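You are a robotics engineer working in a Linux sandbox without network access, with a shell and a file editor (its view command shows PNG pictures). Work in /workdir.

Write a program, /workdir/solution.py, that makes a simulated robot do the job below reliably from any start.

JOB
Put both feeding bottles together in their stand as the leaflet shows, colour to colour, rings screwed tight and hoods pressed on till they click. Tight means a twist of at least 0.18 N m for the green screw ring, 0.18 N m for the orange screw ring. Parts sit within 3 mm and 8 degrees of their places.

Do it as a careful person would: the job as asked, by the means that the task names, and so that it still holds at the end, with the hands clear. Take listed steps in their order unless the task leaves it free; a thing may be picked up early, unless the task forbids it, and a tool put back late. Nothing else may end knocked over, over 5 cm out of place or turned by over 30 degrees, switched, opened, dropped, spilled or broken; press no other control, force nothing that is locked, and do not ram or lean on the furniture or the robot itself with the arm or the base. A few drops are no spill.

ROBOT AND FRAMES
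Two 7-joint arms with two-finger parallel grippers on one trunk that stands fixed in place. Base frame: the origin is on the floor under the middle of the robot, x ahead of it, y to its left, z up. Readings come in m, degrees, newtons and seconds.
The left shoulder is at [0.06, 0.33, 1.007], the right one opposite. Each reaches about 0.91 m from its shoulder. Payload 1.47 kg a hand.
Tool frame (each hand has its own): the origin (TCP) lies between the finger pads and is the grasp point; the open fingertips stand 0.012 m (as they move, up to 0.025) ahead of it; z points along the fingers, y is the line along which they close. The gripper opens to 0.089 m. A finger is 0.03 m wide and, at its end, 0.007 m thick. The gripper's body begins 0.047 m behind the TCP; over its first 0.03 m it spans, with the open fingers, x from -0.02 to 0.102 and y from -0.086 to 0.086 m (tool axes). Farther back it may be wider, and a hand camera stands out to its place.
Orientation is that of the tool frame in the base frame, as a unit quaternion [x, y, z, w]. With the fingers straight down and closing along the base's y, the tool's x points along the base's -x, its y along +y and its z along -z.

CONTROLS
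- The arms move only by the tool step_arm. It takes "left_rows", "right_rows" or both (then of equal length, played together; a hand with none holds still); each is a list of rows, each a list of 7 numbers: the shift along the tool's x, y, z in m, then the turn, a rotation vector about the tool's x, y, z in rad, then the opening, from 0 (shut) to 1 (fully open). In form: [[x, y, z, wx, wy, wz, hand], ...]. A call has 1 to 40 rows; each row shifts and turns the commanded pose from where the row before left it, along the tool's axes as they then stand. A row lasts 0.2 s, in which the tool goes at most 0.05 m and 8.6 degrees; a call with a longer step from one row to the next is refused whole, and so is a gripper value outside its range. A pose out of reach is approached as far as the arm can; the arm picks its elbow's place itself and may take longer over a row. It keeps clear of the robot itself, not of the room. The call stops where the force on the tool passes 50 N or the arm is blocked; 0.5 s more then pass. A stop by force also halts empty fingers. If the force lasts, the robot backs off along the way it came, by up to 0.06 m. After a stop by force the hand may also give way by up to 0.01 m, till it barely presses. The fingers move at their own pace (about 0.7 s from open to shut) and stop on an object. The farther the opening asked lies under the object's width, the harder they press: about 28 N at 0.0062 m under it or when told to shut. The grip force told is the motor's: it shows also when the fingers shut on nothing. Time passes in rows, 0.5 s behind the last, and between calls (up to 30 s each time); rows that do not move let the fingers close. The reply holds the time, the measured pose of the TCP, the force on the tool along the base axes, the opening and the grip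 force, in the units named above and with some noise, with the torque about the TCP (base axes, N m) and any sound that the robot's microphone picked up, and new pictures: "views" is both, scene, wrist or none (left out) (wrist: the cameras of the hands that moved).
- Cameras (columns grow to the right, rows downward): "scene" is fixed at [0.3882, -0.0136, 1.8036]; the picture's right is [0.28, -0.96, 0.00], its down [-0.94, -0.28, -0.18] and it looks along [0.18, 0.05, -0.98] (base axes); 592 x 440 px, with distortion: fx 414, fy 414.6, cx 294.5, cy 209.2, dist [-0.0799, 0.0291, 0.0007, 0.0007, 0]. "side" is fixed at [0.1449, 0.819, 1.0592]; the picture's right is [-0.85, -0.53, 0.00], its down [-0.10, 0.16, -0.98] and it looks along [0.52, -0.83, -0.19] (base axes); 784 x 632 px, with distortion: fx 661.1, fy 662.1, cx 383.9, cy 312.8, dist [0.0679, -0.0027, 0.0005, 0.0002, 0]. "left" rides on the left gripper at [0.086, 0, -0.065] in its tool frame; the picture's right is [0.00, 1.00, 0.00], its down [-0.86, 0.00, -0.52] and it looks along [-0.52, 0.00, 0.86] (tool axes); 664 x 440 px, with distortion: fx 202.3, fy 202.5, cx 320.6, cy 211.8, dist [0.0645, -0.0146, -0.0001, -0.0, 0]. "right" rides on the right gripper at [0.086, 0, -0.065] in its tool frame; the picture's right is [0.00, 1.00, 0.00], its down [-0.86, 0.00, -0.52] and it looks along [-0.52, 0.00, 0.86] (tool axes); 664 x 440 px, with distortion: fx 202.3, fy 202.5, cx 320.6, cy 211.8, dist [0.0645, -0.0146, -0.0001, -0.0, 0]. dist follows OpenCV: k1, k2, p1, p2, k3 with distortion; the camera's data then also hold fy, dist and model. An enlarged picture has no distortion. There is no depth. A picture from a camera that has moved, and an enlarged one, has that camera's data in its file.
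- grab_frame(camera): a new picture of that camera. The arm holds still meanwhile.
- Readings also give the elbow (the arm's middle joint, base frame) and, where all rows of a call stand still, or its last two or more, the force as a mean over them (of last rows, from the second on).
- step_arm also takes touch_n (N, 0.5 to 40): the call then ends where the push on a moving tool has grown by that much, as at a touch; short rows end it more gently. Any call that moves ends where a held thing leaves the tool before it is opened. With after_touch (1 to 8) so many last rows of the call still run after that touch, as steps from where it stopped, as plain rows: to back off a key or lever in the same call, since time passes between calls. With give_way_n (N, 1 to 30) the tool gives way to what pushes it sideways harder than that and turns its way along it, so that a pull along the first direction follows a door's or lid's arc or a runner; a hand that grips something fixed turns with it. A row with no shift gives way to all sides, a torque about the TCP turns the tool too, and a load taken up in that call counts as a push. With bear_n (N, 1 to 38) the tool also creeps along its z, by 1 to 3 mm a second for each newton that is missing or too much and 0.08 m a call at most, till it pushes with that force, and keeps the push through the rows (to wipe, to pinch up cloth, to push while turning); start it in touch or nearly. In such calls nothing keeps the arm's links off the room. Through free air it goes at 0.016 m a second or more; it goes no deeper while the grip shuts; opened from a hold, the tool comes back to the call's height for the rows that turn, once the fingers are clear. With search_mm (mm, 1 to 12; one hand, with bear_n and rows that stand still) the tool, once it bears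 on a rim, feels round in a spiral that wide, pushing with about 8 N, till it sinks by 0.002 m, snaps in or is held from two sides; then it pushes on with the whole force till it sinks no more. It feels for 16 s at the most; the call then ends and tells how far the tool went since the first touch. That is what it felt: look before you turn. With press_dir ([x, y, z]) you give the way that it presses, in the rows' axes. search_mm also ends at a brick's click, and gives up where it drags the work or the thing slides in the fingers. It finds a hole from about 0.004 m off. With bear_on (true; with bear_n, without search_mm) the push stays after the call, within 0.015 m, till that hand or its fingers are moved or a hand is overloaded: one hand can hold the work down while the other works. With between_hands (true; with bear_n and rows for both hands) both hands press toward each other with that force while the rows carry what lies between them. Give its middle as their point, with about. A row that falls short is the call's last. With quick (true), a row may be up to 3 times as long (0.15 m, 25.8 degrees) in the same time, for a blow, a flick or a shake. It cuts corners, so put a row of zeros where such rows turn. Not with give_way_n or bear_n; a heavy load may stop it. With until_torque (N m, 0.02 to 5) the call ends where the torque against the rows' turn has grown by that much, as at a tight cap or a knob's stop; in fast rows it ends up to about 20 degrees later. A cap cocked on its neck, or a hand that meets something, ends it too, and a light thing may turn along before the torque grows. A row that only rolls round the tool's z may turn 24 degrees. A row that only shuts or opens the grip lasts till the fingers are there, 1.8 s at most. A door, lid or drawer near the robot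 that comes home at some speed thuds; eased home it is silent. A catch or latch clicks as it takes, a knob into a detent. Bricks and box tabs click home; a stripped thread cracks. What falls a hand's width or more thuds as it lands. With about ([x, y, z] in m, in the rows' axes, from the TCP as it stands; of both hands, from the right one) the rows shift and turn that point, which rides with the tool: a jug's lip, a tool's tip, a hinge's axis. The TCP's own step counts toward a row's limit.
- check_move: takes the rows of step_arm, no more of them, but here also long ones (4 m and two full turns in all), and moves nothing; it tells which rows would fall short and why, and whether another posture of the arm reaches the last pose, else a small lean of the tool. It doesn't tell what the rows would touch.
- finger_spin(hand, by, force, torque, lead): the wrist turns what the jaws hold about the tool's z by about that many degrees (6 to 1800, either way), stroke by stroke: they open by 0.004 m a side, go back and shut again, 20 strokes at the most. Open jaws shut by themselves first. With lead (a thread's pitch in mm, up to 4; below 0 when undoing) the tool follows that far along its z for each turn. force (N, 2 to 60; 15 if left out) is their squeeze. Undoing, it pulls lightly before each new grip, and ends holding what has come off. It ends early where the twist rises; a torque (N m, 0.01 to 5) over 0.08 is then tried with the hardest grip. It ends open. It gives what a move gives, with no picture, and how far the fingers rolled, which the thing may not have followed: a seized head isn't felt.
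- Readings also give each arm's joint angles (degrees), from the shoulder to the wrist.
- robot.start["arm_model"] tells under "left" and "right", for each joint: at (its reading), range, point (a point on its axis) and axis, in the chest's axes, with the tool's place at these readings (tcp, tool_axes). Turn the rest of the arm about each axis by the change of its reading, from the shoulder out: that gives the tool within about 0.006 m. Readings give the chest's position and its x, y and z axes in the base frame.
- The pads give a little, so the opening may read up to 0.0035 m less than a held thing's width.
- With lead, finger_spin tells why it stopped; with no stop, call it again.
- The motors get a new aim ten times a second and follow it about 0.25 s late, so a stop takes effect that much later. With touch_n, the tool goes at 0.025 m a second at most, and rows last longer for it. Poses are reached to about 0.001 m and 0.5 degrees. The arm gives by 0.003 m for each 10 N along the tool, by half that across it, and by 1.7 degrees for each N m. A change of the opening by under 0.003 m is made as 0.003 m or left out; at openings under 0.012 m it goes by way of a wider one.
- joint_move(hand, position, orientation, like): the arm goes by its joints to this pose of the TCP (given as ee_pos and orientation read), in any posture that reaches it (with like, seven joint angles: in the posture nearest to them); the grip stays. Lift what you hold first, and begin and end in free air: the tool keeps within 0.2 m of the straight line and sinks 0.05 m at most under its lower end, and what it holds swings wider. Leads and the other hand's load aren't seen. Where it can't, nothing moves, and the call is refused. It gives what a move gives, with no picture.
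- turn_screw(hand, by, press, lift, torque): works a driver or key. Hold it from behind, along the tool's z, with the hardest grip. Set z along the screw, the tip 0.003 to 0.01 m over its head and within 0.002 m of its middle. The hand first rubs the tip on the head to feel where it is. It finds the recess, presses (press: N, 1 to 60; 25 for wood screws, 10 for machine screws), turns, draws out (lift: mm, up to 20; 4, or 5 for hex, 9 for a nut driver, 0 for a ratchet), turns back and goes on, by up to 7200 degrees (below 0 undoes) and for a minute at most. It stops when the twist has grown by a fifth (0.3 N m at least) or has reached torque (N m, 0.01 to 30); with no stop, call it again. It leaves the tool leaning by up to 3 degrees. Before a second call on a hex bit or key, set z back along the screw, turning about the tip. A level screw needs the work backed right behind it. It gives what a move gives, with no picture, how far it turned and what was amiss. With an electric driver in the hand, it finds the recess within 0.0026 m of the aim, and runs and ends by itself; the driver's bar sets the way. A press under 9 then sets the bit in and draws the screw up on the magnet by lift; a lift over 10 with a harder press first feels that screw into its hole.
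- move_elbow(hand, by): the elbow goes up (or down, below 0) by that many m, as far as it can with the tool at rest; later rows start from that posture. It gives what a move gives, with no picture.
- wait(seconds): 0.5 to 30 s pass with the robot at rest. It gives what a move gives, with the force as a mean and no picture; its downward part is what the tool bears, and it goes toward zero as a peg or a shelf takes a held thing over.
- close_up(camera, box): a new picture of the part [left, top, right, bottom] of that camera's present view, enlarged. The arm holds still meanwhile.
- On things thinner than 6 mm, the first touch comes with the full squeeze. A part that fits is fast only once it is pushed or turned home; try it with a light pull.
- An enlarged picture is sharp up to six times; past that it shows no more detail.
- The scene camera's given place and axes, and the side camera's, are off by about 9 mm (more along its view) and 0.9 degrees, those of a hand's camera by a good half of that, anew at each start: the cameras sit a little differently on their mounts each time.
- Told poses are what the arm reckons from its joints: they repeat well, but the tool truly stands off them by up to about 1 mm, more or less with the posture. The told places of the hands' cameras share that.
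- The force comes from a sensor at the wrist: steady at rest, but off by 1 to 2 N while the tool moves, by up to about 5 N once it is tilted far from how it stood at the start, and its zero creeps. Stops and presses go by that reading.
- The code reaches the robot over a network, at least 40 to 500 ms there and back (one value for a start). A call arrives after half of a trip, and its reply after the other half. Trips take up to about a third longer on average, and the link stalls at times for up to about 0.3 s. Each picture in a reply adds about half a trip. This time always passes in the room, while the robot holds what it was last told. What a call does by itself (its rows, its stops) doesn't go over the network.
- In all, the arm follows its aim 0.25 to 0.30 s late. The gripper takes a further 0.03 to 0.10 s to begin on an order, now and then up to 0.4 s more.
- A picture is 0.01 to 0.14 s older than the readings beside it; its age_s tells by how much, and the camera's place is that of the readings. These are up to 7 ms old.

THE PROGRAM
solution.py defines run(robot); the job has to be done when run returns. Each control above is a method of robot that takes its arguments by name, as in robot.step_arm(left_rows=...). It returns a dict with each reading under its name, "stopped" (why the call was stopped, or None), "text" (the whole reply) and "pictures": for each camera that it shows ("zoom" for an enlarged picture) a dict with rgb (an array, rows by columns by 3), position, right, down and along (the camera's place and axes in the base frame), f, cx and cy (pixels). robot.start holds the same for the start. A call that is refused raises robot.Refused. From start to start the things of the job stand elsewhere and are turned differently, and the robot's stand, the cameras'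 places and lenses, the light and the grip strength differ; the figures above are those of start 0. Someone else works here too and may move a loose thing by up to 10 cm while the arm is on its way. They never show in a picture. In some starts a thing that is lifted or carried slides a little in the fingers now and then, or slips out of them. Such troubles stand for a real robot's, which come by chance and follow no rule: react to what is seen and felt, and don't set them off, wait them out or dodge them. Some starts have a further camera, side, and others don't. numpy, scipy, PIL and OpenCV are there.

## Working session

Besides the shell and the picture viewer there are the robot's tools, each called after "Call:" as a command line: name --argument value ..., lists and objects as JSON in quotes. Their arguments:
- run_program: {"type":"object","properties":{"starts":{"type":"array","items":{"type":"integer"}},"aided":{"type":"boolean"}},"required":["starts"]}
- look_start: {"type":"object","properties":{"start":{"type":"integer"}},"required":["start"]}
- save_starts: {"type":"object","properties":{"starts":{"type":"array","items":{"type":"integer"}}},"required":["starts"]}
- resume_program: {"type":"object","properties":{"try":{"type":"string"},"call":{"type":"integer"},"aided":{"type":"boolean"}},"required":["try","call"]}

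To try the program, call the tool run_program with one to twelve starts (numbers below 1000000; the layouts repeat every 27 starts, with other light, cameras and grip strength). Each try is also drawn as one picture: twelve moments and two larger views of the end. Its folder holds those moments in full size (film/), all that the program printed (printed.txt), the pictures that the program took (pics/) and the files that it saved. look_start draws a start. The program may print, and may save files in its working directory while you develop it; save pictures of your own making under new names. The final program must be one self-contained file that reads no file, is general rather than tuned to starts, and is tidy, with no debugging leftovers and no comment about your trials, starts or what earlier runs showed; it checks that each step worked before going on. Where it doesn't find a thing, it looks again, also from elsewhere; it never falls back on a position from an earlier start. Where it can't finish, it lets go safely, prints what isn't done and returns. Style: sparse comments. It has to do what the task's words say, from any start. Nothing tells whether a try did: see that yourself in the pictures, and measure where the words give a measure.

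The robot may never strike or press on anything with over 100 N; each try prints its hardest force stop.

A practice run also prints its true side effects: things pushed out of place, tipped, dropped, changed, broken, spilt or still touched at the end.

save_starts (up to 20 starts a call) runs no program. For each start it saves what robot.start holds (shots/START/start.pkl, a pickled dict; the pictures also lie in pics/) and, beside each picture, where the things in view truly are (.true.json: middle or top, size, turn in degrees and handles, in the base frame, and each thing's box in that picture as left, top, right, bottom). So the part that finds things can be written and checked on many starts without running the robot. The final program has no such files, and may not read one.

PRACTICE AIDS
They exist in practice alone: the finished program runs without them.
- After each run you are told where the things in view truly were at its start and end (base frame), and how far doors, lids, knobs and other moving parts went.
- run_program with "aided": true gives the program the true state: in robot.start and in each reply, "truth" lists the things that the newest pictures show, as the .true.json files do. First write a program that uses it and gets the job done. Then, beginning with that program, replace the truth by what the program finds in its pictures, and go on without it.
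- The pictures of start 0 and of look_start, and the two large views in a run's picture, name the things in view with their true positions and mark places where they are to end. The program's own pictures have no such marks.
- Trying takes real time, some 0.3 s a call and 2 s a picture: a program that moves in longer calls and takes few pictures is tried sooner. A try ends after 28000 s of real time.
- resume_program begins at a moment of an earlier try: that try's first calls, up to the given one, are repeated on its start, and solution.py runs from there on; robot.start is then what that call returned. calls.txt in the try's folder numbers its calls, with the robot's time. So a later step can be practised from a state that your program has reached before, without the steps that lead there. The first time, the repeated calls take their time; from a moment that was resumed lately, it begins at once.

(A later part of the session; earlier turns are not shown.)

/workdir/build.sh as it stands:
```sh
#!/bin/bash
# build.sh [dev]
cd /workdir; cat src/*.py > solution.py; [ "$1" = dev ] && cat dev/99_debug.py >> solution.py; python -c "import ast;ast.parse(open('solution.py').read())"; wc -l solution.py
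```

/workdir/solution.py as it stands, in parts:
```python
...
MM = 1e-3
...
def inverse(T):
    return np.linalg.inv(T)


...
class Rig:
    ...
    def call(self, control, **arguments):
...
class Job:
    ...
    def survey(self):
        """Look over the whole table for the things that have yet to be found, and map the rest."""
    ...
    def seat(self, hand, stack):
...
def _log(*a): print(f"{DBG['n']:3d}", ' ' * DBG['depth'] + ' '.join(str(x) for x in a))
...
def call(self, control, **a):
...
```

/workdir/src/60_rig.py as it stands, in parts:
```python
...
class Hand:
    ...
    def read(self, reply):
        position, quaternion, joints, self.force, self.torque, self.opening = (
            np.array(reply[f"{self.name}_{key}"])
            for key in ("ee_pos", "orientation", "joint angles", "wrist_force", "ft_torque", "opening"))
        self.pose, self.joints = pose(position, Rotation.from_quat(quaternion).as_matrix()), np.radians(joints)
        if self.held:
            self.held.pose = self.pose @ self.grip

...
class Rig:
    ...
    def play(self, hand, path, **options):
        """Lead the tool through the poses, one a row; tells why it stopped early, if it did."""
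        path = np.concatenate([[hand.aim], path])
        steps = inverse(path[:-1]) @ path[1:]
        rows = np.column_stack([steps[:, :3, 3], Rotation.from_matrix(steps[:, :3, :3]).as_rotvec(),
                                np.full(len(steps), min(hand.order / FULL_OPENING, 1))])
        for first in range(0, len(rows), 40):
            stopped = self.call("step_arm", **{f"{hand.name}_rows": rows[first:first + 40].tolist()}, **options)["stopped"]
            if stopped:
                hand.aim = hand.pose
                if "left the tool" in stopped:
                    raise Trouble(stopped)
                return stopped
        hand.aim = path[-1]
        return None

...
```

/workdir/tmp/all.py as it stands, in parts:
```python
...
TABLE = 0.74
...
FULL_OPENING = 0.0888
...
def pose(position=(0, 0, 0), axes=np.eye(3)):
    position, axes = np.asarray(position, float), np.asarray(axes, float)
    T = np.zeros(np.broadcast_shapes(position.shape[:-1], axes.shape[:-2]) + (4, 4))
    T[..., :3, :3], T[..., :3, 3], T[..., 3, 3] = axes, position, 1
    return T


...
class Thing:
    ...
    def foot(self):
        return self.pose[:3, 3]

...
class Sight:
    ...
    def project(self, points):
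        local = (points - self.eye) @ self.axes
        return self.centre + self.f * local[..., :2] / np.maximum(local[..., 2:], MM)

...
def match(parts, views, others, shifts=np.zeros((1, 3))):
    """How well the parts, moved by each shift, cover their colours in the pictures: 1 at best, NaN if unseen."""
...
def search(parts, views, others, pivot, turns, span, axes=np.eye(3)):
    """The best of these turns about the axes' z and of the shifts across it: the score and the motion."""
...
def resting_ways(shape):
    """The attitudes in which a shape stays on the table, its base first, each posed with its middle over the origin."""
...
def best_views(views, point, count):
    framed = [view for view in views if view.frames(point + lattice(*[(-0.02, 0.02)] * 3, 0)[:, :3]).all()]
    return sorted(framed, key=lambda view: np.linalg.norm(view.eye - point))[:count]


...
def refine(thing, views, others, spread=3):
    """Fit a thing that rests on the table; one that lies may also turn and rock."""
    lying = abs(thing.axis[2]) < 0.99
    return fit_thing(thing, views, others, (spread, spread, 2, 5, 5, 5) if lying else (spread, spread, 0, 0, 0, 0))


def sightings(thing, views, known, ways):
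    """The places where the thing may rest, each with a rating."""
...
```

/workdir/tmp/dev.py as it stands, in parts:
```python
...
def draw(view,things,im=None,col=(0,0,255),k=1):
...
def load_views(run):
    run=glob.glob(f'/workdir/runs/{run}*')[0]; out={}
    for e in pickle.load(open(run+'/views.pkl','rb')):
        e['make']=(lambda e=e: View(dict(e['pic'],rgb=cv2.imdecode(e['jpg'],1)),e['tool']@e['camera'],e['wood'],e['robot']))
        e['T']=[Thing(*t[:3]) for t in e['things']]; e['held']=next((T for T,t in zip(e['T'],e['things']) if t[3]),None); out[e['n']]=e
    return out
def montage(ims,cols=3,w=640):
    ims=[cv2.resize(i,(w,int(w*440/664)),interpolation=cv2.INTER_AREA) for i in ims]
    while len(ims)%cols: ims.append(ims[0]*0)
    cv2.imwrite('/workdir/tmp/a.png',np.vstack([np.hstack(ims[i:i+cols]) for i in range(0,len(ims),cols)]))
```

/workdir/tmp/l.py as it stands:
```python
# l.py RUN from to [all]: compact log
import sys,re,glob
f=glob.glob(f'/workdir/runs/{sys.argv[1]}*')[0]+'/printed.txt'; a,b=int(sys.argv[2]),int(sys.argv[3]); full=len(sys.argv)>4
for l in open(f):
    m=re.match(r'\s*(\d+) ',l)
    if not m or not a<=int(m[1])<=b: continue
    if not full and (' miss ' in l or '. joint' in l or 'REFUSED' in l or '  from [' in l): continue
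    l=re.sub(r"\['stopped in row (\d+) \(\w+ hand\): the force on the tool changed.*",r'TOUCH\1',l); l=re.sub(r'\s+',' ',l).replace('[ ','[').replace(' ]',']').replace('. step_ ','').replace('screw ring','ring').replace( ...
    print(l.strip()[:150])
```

View /workdir/tmp/a.png

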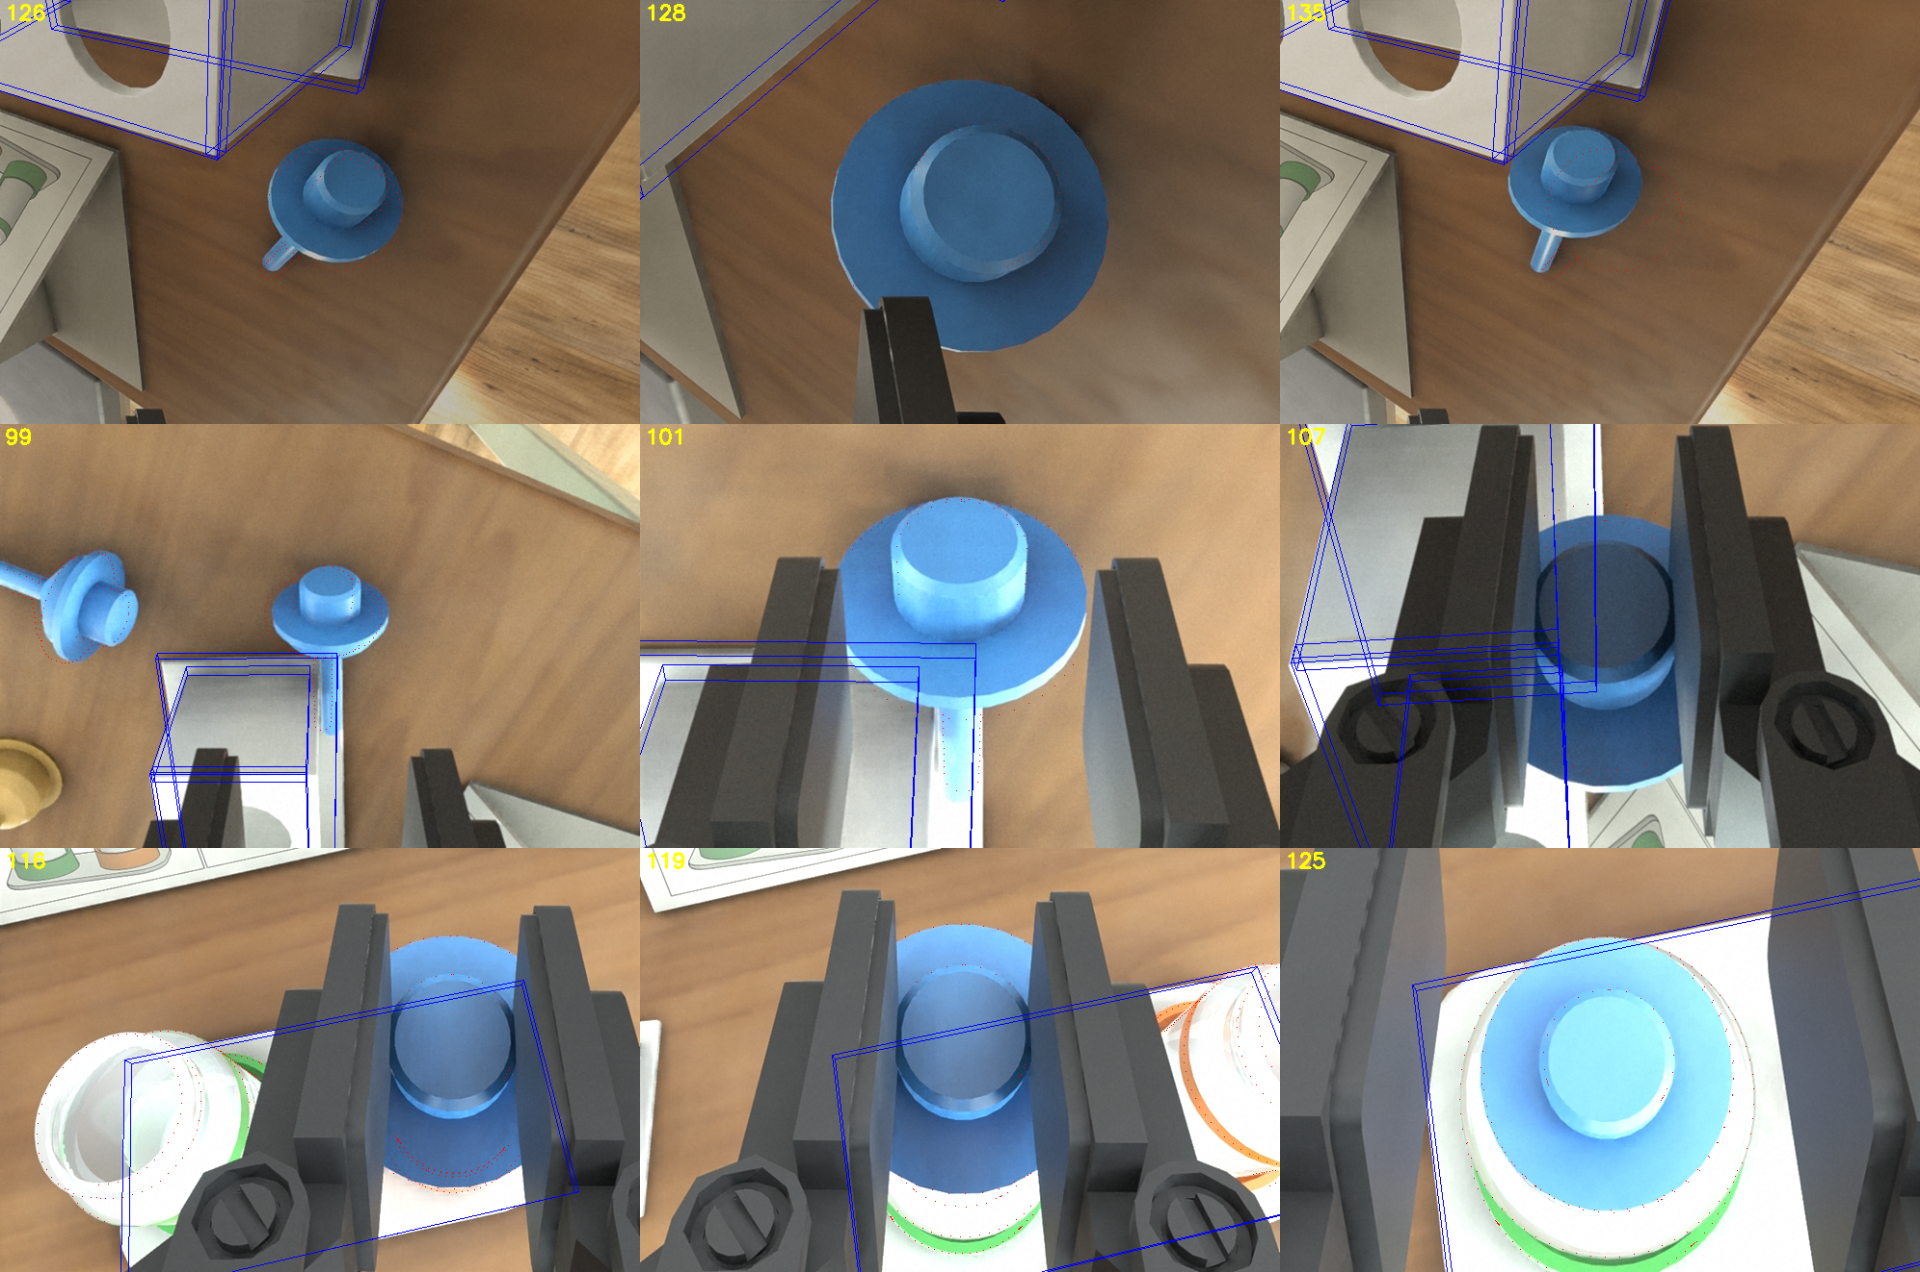

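```bash
cd /workdir
./build.sh dev && cat >> solution.py <<'E'
def _run(robot):
    job = Job(robot); job.survey(); h = job.rig.hands[1]
    for row in ([0,0,-.00004,0,0,0,1],[0,0,-.00006,0,0,0,1],[0,0,-.00014,0,0,0,1],[0,0,0,0,0,.0004,1],[0,0,0,0,0,.0006,1]):
        job.rig.call('wait', seconds=1); A = h.pose
        job.rig.call('step_arm', right_rows=[row]*40); job.rig.call('wait', seconds=1); D = inverse(A) @ h.pose
        _log('ROUND', row, D[:3,3]/MM, Rotation.from_matrix(D[:3,:3]).as_rotvec()*1000)
E
```

```text
1558 solution.py
```

Call:
run_program --starts '[66,67,68,69,70,71,72,73,74,75,76,77]' --aided true

```text
start 66: the program ran to its end; ended at 53 s after 43 calls; force stops 0; side effects: none; picture: runs/023_start66/film.png
truly, at the start (base frame, m): bottle stand middle [0.559, -0.008, 0.757], turned 179.0 degrees; green feeding bottle middle [0.57, -0.196, 0.799], turned 34.0 degrees; vent tube middle [0.559, 0.294, 0.754], turned -105.0 degrees; teat middle [0.425, -0.089, 0.761], turned 107.0 degrees; orange feeding bottle middle [0.701, -0.31, 0.799], turned 96.0 degrees; vent tube middle [0.45, 0.245, 0.754], turned -133.0 degrees; teat middle [0.595, -0.106, 0.761], turned -175.0 degrees; green screw ring middle [0.459, 0.149, 0.75], turned 155.0 degrees; green hood middle [0.506, -0.326, 0.765], turned -37.0 degrees; orange screw ring middle [0.412, 0.015, 0.75], turned 73.0 degrees; orange hood middle [0.592, 0.094, 0.765], turned -42.0 degrees; drip rack middle [0.65, 0.23, 0.774], turned -90.0 degrees; cone sieve middle [0.465, -0.47, 0.774], turned -90.0 degrees; press bowl middle [0.629, -0.45, 0.773], turned -12.0 degrees; leaflet middle [0.848, 0.021, 0.873], turned -91.0 degrees
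truly, at the end (base frame, m): bottle stand middle [0.559, -0.008, 0.757], turned 179.0 degrees; green feeding bottle middle [0.57, -0.196, 0.799], turned 34.0 degrees; vent tube middle [0.559, 0.294, 0.754], turned -105.0 degrees; teat middle [0.425, -0.089, 0.761], turned 107.0 degrees; orange feeding bottle middle [0.701, -0.31, 0.799], turned 96.0 degrees; vent tube middle [0.45, 0.245, 0.754], turned -133.0 degrees; teat middle [0.595, -0.106, 0.761], turned -175.0 degrees; green screw ring middle [0.459, 0.149, 0.75], turned 155.0 degrees; green hood middle [0.506, -0.326, 0.765], turned -37.0 degrees; orange screw ring middle [0.412, 0.015, 0.75], turned 73.0 degrees; orange hood middle [0.592, 0.094, 0.765], turned -42.0 degrees; leaflet middle [0.848, 0.021, 0.873], turned -91.0 degrees
                                                                                                                                                                                                                                                                                                                                                                                                                                                                                                                                                                                                                                                                                                                                                                                                                                                                                                                                                                                                                                                                                                                                                                                                                                                                                                                                                                                                                                                                                                                                                                                                                                                     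                                                                                                                                                                                                                                                                                                                                                                                                                                                                                                                                                                                                                                                                                                                                                                                                                                                                        
END calls 43 real 104 cpu 19 ['43:the orange hood is not to be seen']

start 67: the program ran to its end; ended at 128 s after 58 calls; force stops 0; side effects: none; picture: runs/023_start67/film.png
truly, at the start (base frame, m): bottle stand middle [0.642, -0.047, 0.757], turned 144.0 degrees; green feeding bottle middle [0.71, -0.205, 0.799], turned 169.0 degrees; vent tube middle [0.78, 0.268, 0.754], turned -93.0 degrees; teat middle [0.487, -0.011, 0.761], turned -66.0 degrees; orange feeding bottle middle [0.591, -0.347, 0.799], turned 10.0 degrees; vent tube middle [0.671, 0.26, 0.754], turned -47.0 degrees; teat middle [0.478, -0.091, 0.761], turned -93.0 degrees; green screw ring middle [0.535, 0.225, 0.75], turned -40.0 degrees; green hood middle [0.72, -0.367, 0.765], turned 78.0 degrees; orange screw ring middle [0.549, -0.201, 0.75], turned 1.0 degrees; orange hood middle [0.474, 0.09, 0.765], turned -61.0 degrees; cone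 sieve middle [0.515, -0.52, 0.774], turned -90.0 degrees; press bowl middle [0.679, -0.5, 0.773], turned -12.0 degrees
truly, at the end (base frame, m): bottle stand middle [0.642, -0.047, 0.757], turned 144.0 degrees; green feeding bottle middle [0.71, -0.205, 0.799], turned 169.0 degrees; vent tube middle [0.78, 0.268, 0.754], turned -93.0 degrees; teat middle [0.487, -0.011, 0.761], turned -66.0 degrees; orange feeding bottle middle [0.591, -0.347, 0.799], turned 10.0 degrees; vent tube middle [0.671, 0.26, 0.754], turned -47.0 degrees; teat middle [0.478, -0.091, 0.761], turned -93.0 degrees; green screw ring middle [0.535, 0.225, 0.75], turned -40.0 degrees; green hood middle [0.72, -0.367, 0.765], turned 78.0 degrees; orange screw ring middle [0.549, -0.201, 0.75], turned 1.0 degrees; orange hood middle [0.474, 0.09, 0.765], turned -61.0 degrees
                                                                                                                                                                                                                                                                                                                                                                                                                                                                                                                                                                                                                                                                                                                                                                                                                                                                                                                                                                                                                                                                                                                                                                                                                                                                                                                                                                                                                                                                                                                                                                                              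                                                                                                                                                                                                                                                                                                                                                                                                                                                                                                                                                                                                                                                                                                                                                                                                                                                                                                                                                                   
END calls 58 real 150 cpu 16 None

start 68: the program ran to its end; ended at 139 s after 58 calls; force stops 0; side effects: none; picture: runs/023_start68/film.png
truly, at the start (base frame, m): bottle stand middle [0.68, 0.03, 0.757], turned -117.0 degrees; green feeding bottle middle [0.543, 0.042, 0.799], turned 146.0 degrees; vent tube middle [0.551, 0.228, 0.754], turned 155.0 degrees; teat middle [0.713, -0.172, 0.761], turned 12.0 degrees; orange feeding bottle middle [0.547, -0.199, 0.799], turned 10.0 degrees; vent tube middle [0.684, 0.326, 0.754], turned 94.0 degrees; teat middle [0.737, -0.252, 0.761], turned 56.0 degrees; green screw ring middle [0.449, 0.035, 0.75], turned 148.0 degrees; green hood middle [0.525, -0.318, 0.765], turned -129.0 degrees; orange screw ring middle [0.536, -0.043, 0.75], turned 164.0 degrees; orange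 hood middle [0.502, 0.124, 0.765], turned -91.0 degrees; cone sieve middle [0.515, -0.47, 0.774], turned -90.0 degrees; drip rack middle [0.633, 0.246, 0.774], turned -97.0 degrees; press bowl middle [0.679, -0.45, 0.773], turned -12.0 degrees
truly, at the end (base frame, m): bottle stand middle [0.68, 0.03, 0.757], turned -117.0 degrees; green feeding bottle middle [0.543, 0.042, 0.799], turned 146.0 degrees; vent tube middle [0.551, 0.228, 0.754], turned 155.0 degrees; teat middle [0.713, -0.172, 0.761], turned 12.0 degrees; orange feeding bottle middle [0.547, -0.199, 0.799], turned 10.0 degrees; vent tube middle [0.684, 0.326, 0.754], turned 94.0 degrees; teat middle [0.737, -0.252, 0.761], turned 56.0 degrees; green screw ring middle [0.449, 0.035, 0.75], turned 148.0 degrees; green hood middle [0.525, -0.318, 0.765], turned -129.0 degrees; orange screw ring middle [0.536, -0.043, 0.75], turned 164.0 degrees; orange hood middle [0.502, 0.124, 0.765], turned -91.0 degrees
                                                                                                                                                                                                                                                                                                                                                                                                                                                                                                                                                                                                                                                                                                                                                                                                                                                                                                                                                                                                                                                                                                                                                                                                                                                                                                                                                                                                                                                              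                                                                                                                                                                                                                                                                                                                                                                                                                                                                                                                                                                                                                                                                                                                                                                                                                                                                                                                                                                                                                                                                                                   
END calls 58 real 156 cpu 15 None

start 69: the program ran to its end; ended at 132 s after 58 calls; force stops 0; side effects: none; picture: runs/023_start69/film.png
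truly, at the start (base frame, m): bottle stand middle [0.59, 0.014, 0.757], turned -55.0 degrees; green feeding bottle middle [0.528, -0.235, 0.799], turned 151.0 degrees; vent tube middle [0.637, 0.212, 0.755], turned 61.0 degrees; teat middle [0.456, -0.121, 0.761], turned -138.0 degrees; orange feeding bottle middle [0.646, -0.249, 0.799], turned -1.0 degrees; vent tube middle [0.55, -0.141, 0.754], turned 71.0 degrees; teat middle [0.468, 0.228, 0.761], turned -108.0 degrees; green screw ring middle [0.455, 0.154, 0.75], turned -170.0 degrees; green hood middle [0.366, -0.104, 0.765], turned 133.0 degrees; orange screw ring middle [0.376, -0.366, 0.75], turned 86.0 degrees; orange hood middle [0.432, 0.024, 0.765], turned 89.0 degrees; drip rack middle [0.598, 0.218, 0.774], turned -89.0 degrees
truly, at the end (base frame, m): bottle stand middle [0.59, 0.014, 0.757], turned -55.0 degrees; green feeding bottle middle [0.528, -0.235, 0.799], turned 151.0 degrees; vent tube middle [0.637, 0.212, 0.755], turned 61.0 degrees; teat middle [0.456, -0.121, 0.761], turned -138.0 degrees; orange feeding bottle middle [0.646, -0.249, 0.799], turned -1.0 degrees; vent tube middle [0.55, -0.141, 0.754], turned 71.0 degrees; teat middle [0.468, 0.228, 0.761], turned -108.0 degrees; green screw ring middle [0.455, 0.154, 0.75], turned -170.0 degrees; green hood middle [0.366, -0.104, 0.765], turned 133.0 degrees; orange screw ring middle [0.376, -0.366, 0.75], turned 86.0 degrees; orange hood middle [0.432, 0.024, 0.765], turned 89.0 degrees; leaflet middle [0.797, -0.012, 0.873], turned -89.0 degrees; drip rack middle [0.598, 0.218, 0.774], turned -89.0 degrees
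                                                                                                                                                                                                                                                                                                                                                                                                                                                                                                                                                                                                                                                                                                                                                                                                                                                                                                                                                                                                                                                                                                                                                                                                                                                                                                                                                                                                                                                                                                                                                                                                                                                                                                                                                                                                                                                                                                                                                                                                                                                                                                                                                                                                                                                                                                                                                                                                                                                                                                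                                                                 
END calls 58 real 146 cpu 16 None

start 70: the program ran to its end; ended at 143 s after 58 calls; force stops 0; side effects: none; picture: runs/023_start70/film.png
truly, at the start (base frame, m): bottle stand middle [0.732, -0.179, 0.757], turned -106.0 degrees; green feeding bottle middle [0.611, -0.059, 0.799], turned 98.0 degrees; vent tube middle [0.807, -0.026, 0.755], turned 56.0 degrees; teat middle [0.567, -0.178, 0.761], turned 90.0 degrees; orange feeding bottle middle [0.545, -0.26, 0.799], turned 59.0 degrees; vent tube middle [0.819, -0.244, 0.754], turned -122.0 degrees; teat middle [0.574, -0.408, 0.761], turned -46.0 degrees; green screw ring middle [0.567, 0.037, 0.75], turned 135.0 degrees; green hood middle [0.753, -0.426, 0.765], turned -52.0 degrees; orange screw ring middle [0.685, -0.331, 0.75], turned -143.0 degrees; orange hood middle [0.606, 0.122, 0.765], turned -86.0 degrees; drip rack middle [0.724, 0.034, 0.774], turned -63.0 degrees; cone sieve middle [0.615, -0.57, 0.774], turned -90.0 degrees
truly, at the end (base frame, m): bottle stand middle [0.732, -0.179, 0.757], turned -106.0 degrees; green feeding bottle middle [0.611, -0.059, 0.799], turned 98.0 degrees; vent tube middle [0.807, -0.026, 0.755], turned 56.0 degrees; teat middle [0.567, -0.178, 0.761], turned 90.0 degrees; orange feeding bottle middle [0.545, -0.26, 0.799], turned 59.0 degrees; vent tube middle [0.819, -0.244, 0.754], turned -122.0 degrees; teat middle [0.574, -0.408, 0.761], turned -46.0 degrees; green screw ring middle [0.567, 0.037, 0.75], turned 135.0 degrees; green hood middle [0.753, -0.426, 0.765], turned -52.0 degrees; orange screw ring middle [0.685, -0.331, 0.75], turned -143.0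 degrees; orange hood middle [0.606, 0.122, 0.765], turned -86.0 degrees; drip rack middle [0.724, 0.034, 0.774], turned -63.0 degrees
                                                                                                                                                                                                                                                                                                                                                                                                                                                                                                                                                                                                                                                                                                                                                                                                                                                                                                                                                                                                                                                                                                                                                                                                                                                                                                                                                                                                                                                                                                                                                                                                                                                                                                                                                                                                                                                                                                                                                                                                                                                                                                                                                                                                                                                                                                                                                         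                                                                                                                                                                                                        
END calls 58 real 161 cpu 12 None

start 71: the program ran to its end; ended at 139 s after 58 calls; force stops 0; side effects: none; picture: runs/023_start71/film.png
truly, at the start (base frame, m): bottle stand middle [0.619, -0.07, 0.757], turned -88.0 degrees; green feeding bottle middle [0.558, -0.37, 0.799], turned 11.0 degrees; vent tube middle [0.575, 0.117, 0.754], turned -12.0 degrees; teat middle [0.51, -0.024, 0.761], turned 18.0 degrees; orange feeding bottle middle [0.515, -0.274, 0.799], turned 53.0 degrees; vent tube middle [0.418, -0.01, 0.754], turned -114.0 degrees; teat middle [0.452, -0.135, 0.761], turned -143.0 degrees; green screw ring middle [0.434, 0.144, 0.75], turned 7.0 degrees; green hood middle [0.448, -0.376, 0.765], turned -2.0 degrees; orange screw ring middle [0.526, -0.174, 0.75], turned -177.0 degrees; orange hood middle [0.541, 0.213, 0.765], turned -168.0 degrees; cone sieve middle [0.465, -0.52, 0.774], turned -90.0 degrees; drip rack middle [0.65, 0.18, 0.774], turned -90.0 degrees
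truly, at the end (base frame, m): bottle stand middle [0.619, -0.07, 0.757], turned -88.0 degrees; green feeding bottle middle [0.558, -0.37, 0.799], turned 11.0 degrees; vent tube middle [0.575, 0.117, 0.754], turned -12.0 degrees; teat middle [0.51, -0.024, 0.761], turned 18.0 degrees; orange feeding bottle middle [0.515, -0.274, 0.799], turned 53.0 degrees; vent tube middle [0.418, -0.01, 0.754], turned -114.0 degrees; teat middle [0.452, -0.135, 0.761], turned -143.0 degrees; green screw ring middle [0.434, 0.144, 0.75], turned 7.0 degrees; green hood middle [0.448, -0.376, 0.765], turned -2.0 degrees; orange screw ring middle [0.526, -0.174, 0.75], turned -177.0 degrees; orange hood middle [0.541, 0.213, 0.765], turned -168.0 degrees; leaflet middle [0.806, -0.021, 0.873], turned -91.0 degrees; drip rack middle [0.65, 0.18, 0.774], turned -90.0 degrees
                                                                                                                                                                                                                                                                                                                                                                                                                                                                                                                                                                                                                                                                                                                                                                                                                                                                                                                                                                                                                                                                                                                                                                                                                                                                                                                                                                                                                                                                                                                                                                                         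                                                                                                                                                                                                                                                                                                                                                                                                                                                                                                                                                                                                                                                                                                                                                                                                                                                                                                                                                                        
END calls 58 real 163 cpu 15 None

start 72: the program ran to its end; ended at 153 s after 57 calls; force stops 0; side effects: none; picture: runs/023_start72/film.png
truly, at the start (base frame, m): bottle stand middle [0.649, -0.076, 0.757], turned -91.0 degrees; green feeding bottle middle [0.532, -0.229, 0.799], turned -147.0 degrees; vent tube middle [0.756, 0.017, 0.754], turned -16.0 degrees; teat middle [0.453, 0.123, 0.761], turned 86.0 degrees; orange feeding bottle middle [0.631, -0.365, 0.799], turned -112.0 degrees; vent tube middle [0.641, 0.124, 0.754], turned -131.0 degrees; teat middle [0.724, -0.267, 0.761], turned 26.0 degrees; green screw ring middle [0.549, 0.046, 0.75], turned -115.0 degrees; green hood middle [0.483, -0.339, 0.765], turned -61.0 degrees; orange screw ring middle [0.511, -0.082, 0.75], turned -67.0 degrees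; orange hood middle [0.456, 0.028, 0.765], turned 134.0 degrees; cone sieve middle [0.515, -0.52, 0.774], turned -90.0 degrees; pulp cup middle [0.515, -0.63, 0.769], turned -90.0 degrees; press bowl middle [0.679, -0.5, 0.773], turned -12.0 degrees; drip rack middle [0.687, 0.191, 0.774], turned -93.0 degrees; berry press crank middle [0.524, -0.752, 0.762], turned -84.0 degrees
truly, at the end (base frame, m): bottle stand middle [0.649, -0.076, 0.757], turned -91.0 degrees; green feeding bottle middle [0.532, -0.229, 0.799], turned -147.0 degrees; vent tube middle [0.756, 0.017, 0.754], turned -16.0 degrees; teat middle [0.453, 0.123, 0.761], turned 86.0 degrees; orange feeding bottle middle [0.631, -0.365, 0.799], turned -112.0 degrees; vent tube middle [0.641, 0.124, 0.754], turned -131.0 degrees; teat middle [0.724, -0.267, 0.761], turned 26.0 degrees; green screw ring middle [0.549, 0.046, 0.75], turned -115.0 degrees; green hood middle [0.483, -0.339, 0.765], turned -61.0 degrees; orange screw ring middle [0.511, -0.082, 0.75], turned -67.0 degrees; orange hood middle [0.456, 0.028, 0.765], turned 134.0 degrees
                                                                                                                                                                                                                                                                                                                                                                                                                                                                                                                                                                                                                                                                                                                                                                                                                                                                                                                                                                                                                                                                                                                                                                                                                                                                                                            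                                                                                                                                                                                                                                                                                                                                                                                                                                                                                                                                                                                                                                                                                                                                                                                                                                                                                                                                                                                                                                                                                                                                                                                                                                                     
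END calls 57 real 161 cpu 15 None

start 73: the program ran to its end; ended at 136 s after 58 calls; force stops 0; side effects: none; picture: runs/023_start73/film.png
truly, at the start (base frame, m): bottle stand middle [0.694, -0.078, 0.757], turned 12.0 degrees; green feeding bottle middle [0.711, -0.212, 0.799], turned -89.0 degrees; vent tube middle [0.699, 0.236, 0.755], turned -137.0 degrees; teat middle [0.607, -0.186, 0.761], turned -87.0 degrees; orange feeding bottle middle [0.554, -0.367, 0.799], turned -62.0 degrees; vent tube middle [0.847, 0.189, 0.754], turned -128.0 degrees; teat middle [0.594, 0.061, 0.761], turned -38.0 degrees; green screw ring middle [0.675, 0.041, 0.75], turned 9.0 degrees; green hood middle [0.664, -0.342, 0.765], turned 135.0 degrees; orange screw ring middle [0.519, -0.238, 0.75], turned 23.0 degrees; orange hood middle [0.585, 0.192, 0.765], turned -87.0 degrees; cone sieve middle [0.565, -0.52, 0.774], turned -90.0 degrees
truly, at the end (base frame, m): bottle stand middle [0.694, -0.078, 0.757], turned 12.0 degrees; green feeding bottle middle [0.711, -0.212, 0.799], turned -89.0 degrees; vent tube middle [0.699, 0.236, 0.755], turned -137.0 degrees; teat middle [0.607, -0.186, 0.761], turned -87.0 degrees; orange feeding bottle middle [0.554, -0.367, 0.799], turned -62.0 degrees; vent tube middle [0.847, 0.189, 0.754], turned -128.0 degrees; teat middle [0.594, 0.061, 0.761], turned -38.0 degrees; green screw ring middle [0.675, 0.041, 0.75], turned 9.0 degrees; green hood middle [0.664, -0.342, 0.765], turned 135.0 degrees; orange screw ring middle [0.519, -0.238, 0.75], turned 23.0 degrees; orange hood middle [0.585, 0.192, 0.765], turned -87.0 degrees
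                                                                                                                                                                                                                                                                                                                                                                                                                                                                                                                                                                                                                                                                                                                                                                                                                                                                                                                                                                                                                                                                                                                                                                                                                                                                                                                                                                                                                                                                                                                                                                                                                                                                                                                                                                                                                                                                                                                                                                                                                                                                                                                                                                                                                                                                                                                                                                                                                                                                                                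                                                                 
END calls 58 real 167 cpu 16 None

start 74: the program ran to its end; ended at 126 s after 57 calls; force stops 0; side effects: none; picture: runs/023_start74/film.png
truly, at the start (base frame, m): bottle stand middle [0.754, -0.111, 0.757], turned -111.0 degrees; green feeding bottle middle [0.541, -0.153, 0.799], turned -53.0 degrees; vent tube middle [0.621, 0.193, 0.754], turned 177.0 degrees; teat middle [0.676, 0.195, 0.761], turned -180.0 degrees; orange feeding bottle middle [0.667, -0.372, 0.799], turned 21.0 degrees; vent tube middle [0.595, 0.053, 0.754], turned 132.0 degrees; teat middle [0.638, -0.142, 0.761], turned 132.0 degrees; green screw ring middle [0.532, 0.129, 0.75], turned -85.0 degrees; green hood middle [0.551, -0.43, 0.765], turned 3.0 degrees; orange screw ring middle [0.591, -0.266, 0.75], turned -125.0 degrees; orange hood middle [0.629, -0.057, 0.765], turned -65.0 degrees; cone sieve middle [0.565, -0.57, 0.774], turned -90.0 degrees; press bowl middle [0.729, -0.55, 0.773], turned -12.0 degrees; pulp cup middle [0.565, -0.68, 0.769], turned -90.0 degrees
truly, at the end (base frame, m): bottle stand middle [0.754, -0.111, 0.757], turned -111.0 degrees; green feeding bottle middle [0.541, -0.153, 0.799], turned -53.0 degrees; vent tube middle [0.621, 0.193, 0.754], turned 177.0 degrees; teat middle [0.676, 0.195, 0.761], turned -180.0 degrees; orange feeding bottle middle [0.667, -0.372, 0.799], turned 21.0 degrees; vent tube middle [0.595, 0.053, 0.754], turned 132.0 degrees; teat middle [0.638, -0.142, 0.761], turned 132.0 degrees; green screw ring middle [0.532, 0.129, 0.75], turned -85.0 degrees; green hood middle [0.551, -0.43, 0.765], turned 3.0 degrees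; orange screw ring middle [0.591, -0.266, 0.75], turned -125.0 degrees; orange hood middle [0.629, -0.057, 0.765], turned -65.0 degrees
                                                                                                                                                                                                                                                                                                                                                                                                                                                                                                                                                                                                                                                                                                                                                                                                                                                                                                                                                                                                                                                                                                                                                                                                                                                                                                                                                                                                                                                                                                                                                                                                                                                                                                                                                                                                                                                                                                                                                                                                                                                                                                                                                                                                                                                                                                                                                       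                                                                                                                                                                                                          
END calls 57 real 130 cpu 13 None

start 75: the program ran to its end; ended at 145 s after 57 calls; force stops 0; side effects: none; picture: runs/023_start75/film.png
truly, at the start (base frame, m): bottle stand middle [0.644, 0.041, 0.757], turned -88.0 degrees; green feeding bottle middle [0.622, -0.227, 0.799], turned 58.0 degrees; vent tube middle [0.451, 0.245, 0.754], turned 130.0 degrees; teat middle [0.537, 0.092, 0.761], turned 2.0 degrees; orange feeding bottle middle [0.51, -0.097, 0.799], turned 21.0 degrees; vent tube middle [0.762, 0.116, 0.754], turned -18.0 degrees; teat middle [0.557, 0.152, 0.761], turned -14.0 degrees; green screw ring middle [0.602, 0.225, 0.75], turned 104.0 degrees; green hood middle [0.526, -0.008, 0.765], turned 157.0 degrees; orange screw ring middle [0.49, -0.2, 0.75], turned -25.0 degrees; orange hood middle [0.579, 0.345, 0.765], turned 59.0 degrees; drip rack middle [0.7, 0.28, 0.774], turned -90.0 degrees
truly, at the end (base frame, m): bottle stand middle [0.644, 0.041, 0.757], turned -88.0 degrees; green feeding bottle middle [0.622, -0.227, 0.799], turned 58.0 degrees; vent tube middle [0.451, 0.245, 0.754], turned 130.0 degrees; teat middle [0.537, 0.092, 0.761], turned 2.0 degrees; orange feeding bottle middle [0.51, -0.097, 0.799], turned 21.0 degrees; vent tube middle [0.762, 0.116, 0.754], turned -18.0 degrees; teat middle [0.557, 0.152, 0.761], turned -14.0 degrees; green screw ring middle [0.602, 0.225, 0.75], turned 104.0 degrees; green hood middle [0.526, -0.008, 0.765], turned 157.0 degrees; orange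 screw ring middle [0.49, -0.2, 0.75], turned -25.0 degrees; orange hood middle [0.579, 0.345, 0.765], turned 59.0 degrees; cone sieve middle [0.515, -0.42, 0.774], turned -90.0 degrees
                                                                                                                                                                                                                                                                                                                                                                                                                                                                                                                                                                                                                                                                                                                                                                                                                                                                                                                                                                                                                                                                                                                                                                                                                                                                                                                                                                                                                                                                                                                                                                                                                                                                                                                                                                                                                                                                                                                                                                                                                                                                                                                                                                                                                                                                                                      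                                                                                                                                                                                                                                                           
END calls 57 real 156 cpu 14 None

start 76: the program ran to its end; ended at 59 s after 42 calls; force stops 0; side effects: none; picture: runs/023_start76/film.png
truly, at the start (base frame, m): bottle stand middle [0.548, 0.139, 0.757], turned 106.0 degrees; green feeding bottle middle [0.478, -0.106, 0.799], turned 0.0 degrees; vent tube middle [0.38, 0.354, 0.754], turned 113.0 degrees; teat middle [0.487, 0.388, 0.761], turned 15.0 degrees; orange feeding bottle middle [0.367, -0.059, 0.799], turned -95.0 degrees; vent tube middle [0.715, 0.422, 0.754], turned -98.0 degrees; teat middle [0.438, 0.07, 0.761], turned -11.0 degrees; green screw ring middle [0.379, 0.15, 0.75], turned 63.0 degrees; green hood middle [0.386, -0.147, 0.765], turned 115.0 degrees; orange screw ring middle [0.643, -0.185, 0.75], turned -173.0 degrees; orange hood middle [0.492, 0.297, 0.765], turned 33.0 degrees; cone sieve middle [0.415, -0.37, 0.774], turned -90.0 degrees; press bowl middle [0.579, -0.35, 0.773], turned -12.0 degrees; leaflet middle [0.794, 0.095, 0.873], turned -90.0 degrees; drip rack middle [0.612, 0.343, 0.774], turned -103.0 degrees
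truly, at the end (base frame, m): bottle stand middle [0.548, 0.139, 0.757], turned 106.0 degrees; green feeding bottle middle [0.478, -0.106, 0.799], turned 0.0 degrees; vent tube middle [0.38, 0.354, 0.754], turned 113.0 degrees; teat middle [0.487, 0.388, 0.761], turned 15.0 degrees; orange feeding bottle middle [0.367, -0.059, 0.799], turned -95.0 degrees; vent tube middle [0.715, 0.422, 0.754], turned -98.0 degrees; teat middle [0.438, 0.07, 0.761], turned -11.0 degrees; green screw ring middle [0.379, 0.15, 0.75], turned 63.0 degrees; green hood middle [0.386, -0.147, 0.765], turned 115.0 degrees; orange screw ring middle [0.643, -0.185, 0.75], turned -173.0 degrees; orange hood middle [0.492, 0.297, 0.765], turned 33.0 degrees; cone sieve middle [0.415, -0.37, 0.774], turned -90.0 degrees; press bowl middle [0.579, -0.35, 0.773], turned -12.0 degrees; drip rack middle [0.612, 0.343, 0.774], turned -103.0 degrees; leaflet middle [0.794, 0.095, 0.873], turned -90.0 degrees
                                                                                                                                                                                                                                                                                                                                                                                                                                                                                                                                                                                                                                                                                                                                                                                                                                                                                                                                                                                                                                                                                                                                                                                                                                                                                                                                                                                                                                                              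                                                                                                                                                                                                                                                                                                                                                                                                                                                                                                                                                                                                                                                                                                                                                                                                                                                                                                                                                                                                                                                             
END calls 42 real 111 cpu 21 ['42:the orange bottle is not to be seen']

start 77: the program ran to its end; ended at 126 s after 58 calls; force stops 0; side effects: none; picture: runs/023_start77/film.png
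truly, at the start (base frame, m): bottle stand middle [0.682, -0.031, 0.757], turned -179.0 degrees; green feeding bottle middle [0.641, -0.191, 0.799], turned -86.0 degrees; vent tube middle [0.481, 0.038, 0.754], turned -148.0 degrees; teat middle [0.457, -0.212, 0.761], turned -108.0 degrees; orange feeding bottle middle [0.493, -0.31, 0.799], turned -62.0 degrees; vent tube middle [0.467, 0.129, 0.754], turned -105.0 degrees; teat middle [0.532, -0.093, 0.761], turned -20.0 degrees; green screw ring middle [0.541, -0.185, 0.75], turned 49.0 degrees; green hood middle [0.724, -0.25, 0.765], turned 160.0 degrees; orange screw ring middle [0.696, 0.065, 0.75], turned 99.0 degrees; orange hood middle [0.567, 0.096, 0.765], turned -69.0 degrees; drip rack middle [0.7, 0.18, 0.774], turned -90.0 degrees; cone sieve middle [0.515, -0.52, 0.774], turned -90.0 degrees; press bowl middle [0.679, -0.5, 0.773], turned -12.0 degrees
truly, at the end (base frame, m): bottle stand middle [0.682, -0.031, 0.757], turned -179.0 degrees; green feeding bottle middle [0.641, -0.191, 0.799], turned -86.0 degrees; vent tube middle [0.481, 0.038, 0.754], turned -148.0 degrees; teat middle [0.457, -0.212, 0.761], turned -108.0 degrees; orange feeding bottle middle [0.493, -0.31, 0.799], turned -62.0 degrees; vent tube middle [0.467, 0.129, 0.754], turned -105.0 degrees; teat middle [0.532, -0.093, 0.761], turned -20.0 degrees; green screw ring middle [0.541, -0.185, 0.75], turned 49.0 degrees; green hood middle [0.724, -0.25, 0.765], turned 160.0 degrees; orange screw ring middle [0.696, 0.065, 0.75], turned 99.0 degrees; orange hood middle [0.567, 0.096, 0.765], turned -69.0 degrees
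                                                                                                                                                                                                                                                                                                                                                                                                                                                                                                                                                                                                                                                                                                                                                                                                                                                                                                                                                                                                                                                                                                                                                                                                                                                                                                                                                                                                                                                                                                                                                                                                                                                                                                                                                                                                                                                                                                                                                                                                                                                                                                                                                                                                                                                                                                                                                                                                                                                                                                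                                                                 
END calls 58 real 153 cpu 15 None
```

```bash
cd /workdir
grep ROUND runs/023_start67/printed.txt runs/023_start68/printed.txt | cut -d: -f2-; for s in 67 68 69 70 71 72 73 74 75 77; do python - <<E
import re
w=[(max(abs(float(x)) for x in re.search(r'err \[(.*?)\]',l)[1].split()[:2]),l.split('[')[0][4:].strip()) for l in open('/workdir/runs/023_start$s/printed.txt') if 'err [' in l and 'plate' not in l]
print($s,sorted(w)[-2:])
E
done
```

```text
 46 ROUND [0, 0, -4e-05, 0, 0, 0, 1] [ 0.3 -0.7  0.3] [0. 0. 0.]
 49 ROUND [0, 0, -6e-05, 0, 0, 0, 1] [-0.2 -0.2 -4. ] [0. 0. 0.]
 52 ROUND [0, 0, -0.00014, 0, 0, 0, 1] [ 0.1  0.1 -3.7] [0. 0. 0.]
 55 ROUND [0, 0, 0, 0, 0, 0.0004, 1] [-0. -0.  0.] [-3.6  0.   7.4]
 58 ROUND [0, 0, 0, 0, 0, 0.0006, 1] [ 0. -0. -0.] [ 0.2  1.9 18.4]
 46 ROUND [0, 0, -4e-05, 0, 0, 0, 1] [ 0.  0. -0.] [-0.  0. -0.]
 49 ROUND [0, 0, -6e-05, 0, 0, 0, 1] [ 0.7 -0.4 -4.2] [-0.  0. -0.]
 52 ROUND [0, 0, -0.00014, 0, 0, 0, 1] [-0.4  0.  -4. ] [-0.  0. -0.]
 55 ROUND [0, 0, 0, 0, 0, 0.0004, 1] [0. 0. 0.] [ 1.8  5.9 10.6]
 58 ROUND [0, 0, 0, 0, 0, 0.0006, 1] [-0.  0.  0.] [ 5.6 -3.9 21.7]
67 [(2.7, 'green hood'), (2.8, 'green socket')]
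68 [(2.0, 'orange socket'), (2.2, 'green socket')]
69 [(2.1, 'orange hood'), (2.5, 'green socket')]
70 [(4.6, 'tan teat'), (4.7, 'orange screw ring')]
71 [(2.4, 'orange socket'), (3.1, 'green hood')]
72 [(1.6, 'blue vent tube'), (2.3, 'orange hood')]
73 [(2.4, 'green hood'), (3.2, 'orange bottle')]
74 [(1.2, 'green hood'), (1.8, 'green socket')]
75 [(1.7, 'green bottle'), (2.9, 'green socket')]
77 [(2.3, 'blue vent tube'), (3.3, 'orange socket')]
```

```bash
cd /workdir && python - <<'E'
def sub(f,a,b):
    s=open(f).read(); assert s.count(a)==1,(f,a); open(f,'w').write(s.replace(a,b))
sub('src/60_rig.py','''        path = np.concatenate([[hand.aim], path])
        steps = inverse(path[:-1]) @ path[1:]
        rows = np.column_stack([steps[:, :3, 3], Rotation.from_matrix(steps[:, :3, :3]).as_rotvec(),
                                np.full(len(steps), min(hand.order / FULL_OPENING, 1))])
        for first in range(0, len(rows), 40):
            stopped = self.call("step_arm", **{f"{hand.name}_rows": rows[first:first + 40].tolist()}, **options)["stopped"]
''','''        rows, aim = [], hand.aim
        for goal in path:
            # The robot takes four decimals, so each row makes up for the rounding of the last.
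            step = inverse(aim) @ goal
            row = np.round([*step[:3, 3], *Rotation.from_matrix(step[:3, :3]).as_rotvec()], 4)
            aim = aim @ pose(row[:3], Rotation.from_rotvec(row[3:]).as_matrix())
            rows.append([*row.tolist(), min(hand.order / FULL_OPENING, 1)])
        for first in range(0, len(rows), 40):
            stopped = self.call("step_arm", **{f"{hand.name}_rows": rows[first:first + 40]}, **options)["stopped"]
''')
sub('src/60_rig.py',"        hand.aim = path[-1]\n","        hand.aim = aim\n")
E
cat > tmp/t14.py <<'E'
exec(open('/workdir/tmp/dev.py').read())
ims=[]
for run,kind,col,xy in (('023_start66','hood','orange',(.592,.094)),('023_start76','bottle','orange',(.367,-.059))):
    E=load_views(run); views=[e['make']() for e in list(E.values())[:8]]
    t=Thing(kind,col,pose((*xy,TABLE))); near=best_views(views,t.middle,4)
    print(len(near),[ (np.round(r,2),np.round(f.foot[:2],3)) for r,f in sightings(Thing(kind,col),views,[],resting_ways(t.shape)[:1])][:6], match([t],near,[]), refine(t,near,[])[1])
    for v in near[:3]:
        u=v.project(t.middle).astype(int); im=draw(v,[t]); P=np.dstack([v.paints['white'],v.paints['tan'],v.paints['orange']])*255
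        c=lambda im: cv2.copyMakeBorder(im,200,200,200,200,0)[u[1]+130:u[1]+270,u[0]+100:u[0]+300]
        ims+=[c(im),c(P.astype('u1'))]
montage(ims,6,300)
E
python tmp/t14.py
```

```text
4 [(np.float64(0.0), array([0.59, 0.1 ])), (np.float64(0.2), array([0.41, 0.02])), (np.float64(0.0), array([ 0.69, -0.53])), (np.float64(0.0), array([ 0.45, -0.73])), (np.float64(0.0), array([ 0.52, -0.59])), (np.float64(0.0), array([ 0.53, -0.63]))] [0.24] 0.6862244897959183Traceback (most recent call last):
  File "/workdir/tmp/t14.py", line 6, in <module>
    print(len(near),[ (np.round(r,2),np.round(f.foot[:2],3)) for r,f in sightings(Thing(kind,col),views,[],resting_ways(t.shape)[:1])][:6], match([t],near,[]), refine(t,near,[])[1])
                                                                                                                                            ~~~~~^^^^^^^^^^^^^
  File "/workdir/tmp/all.py", line 597, in match
    share, paints, inside = (np.concatenate(column) for column in zip(*rows))
    ^^^^^^^^^^^^^^^^^^^^^
ValueError: not enough values to unpack (expected 3, got 0)
```

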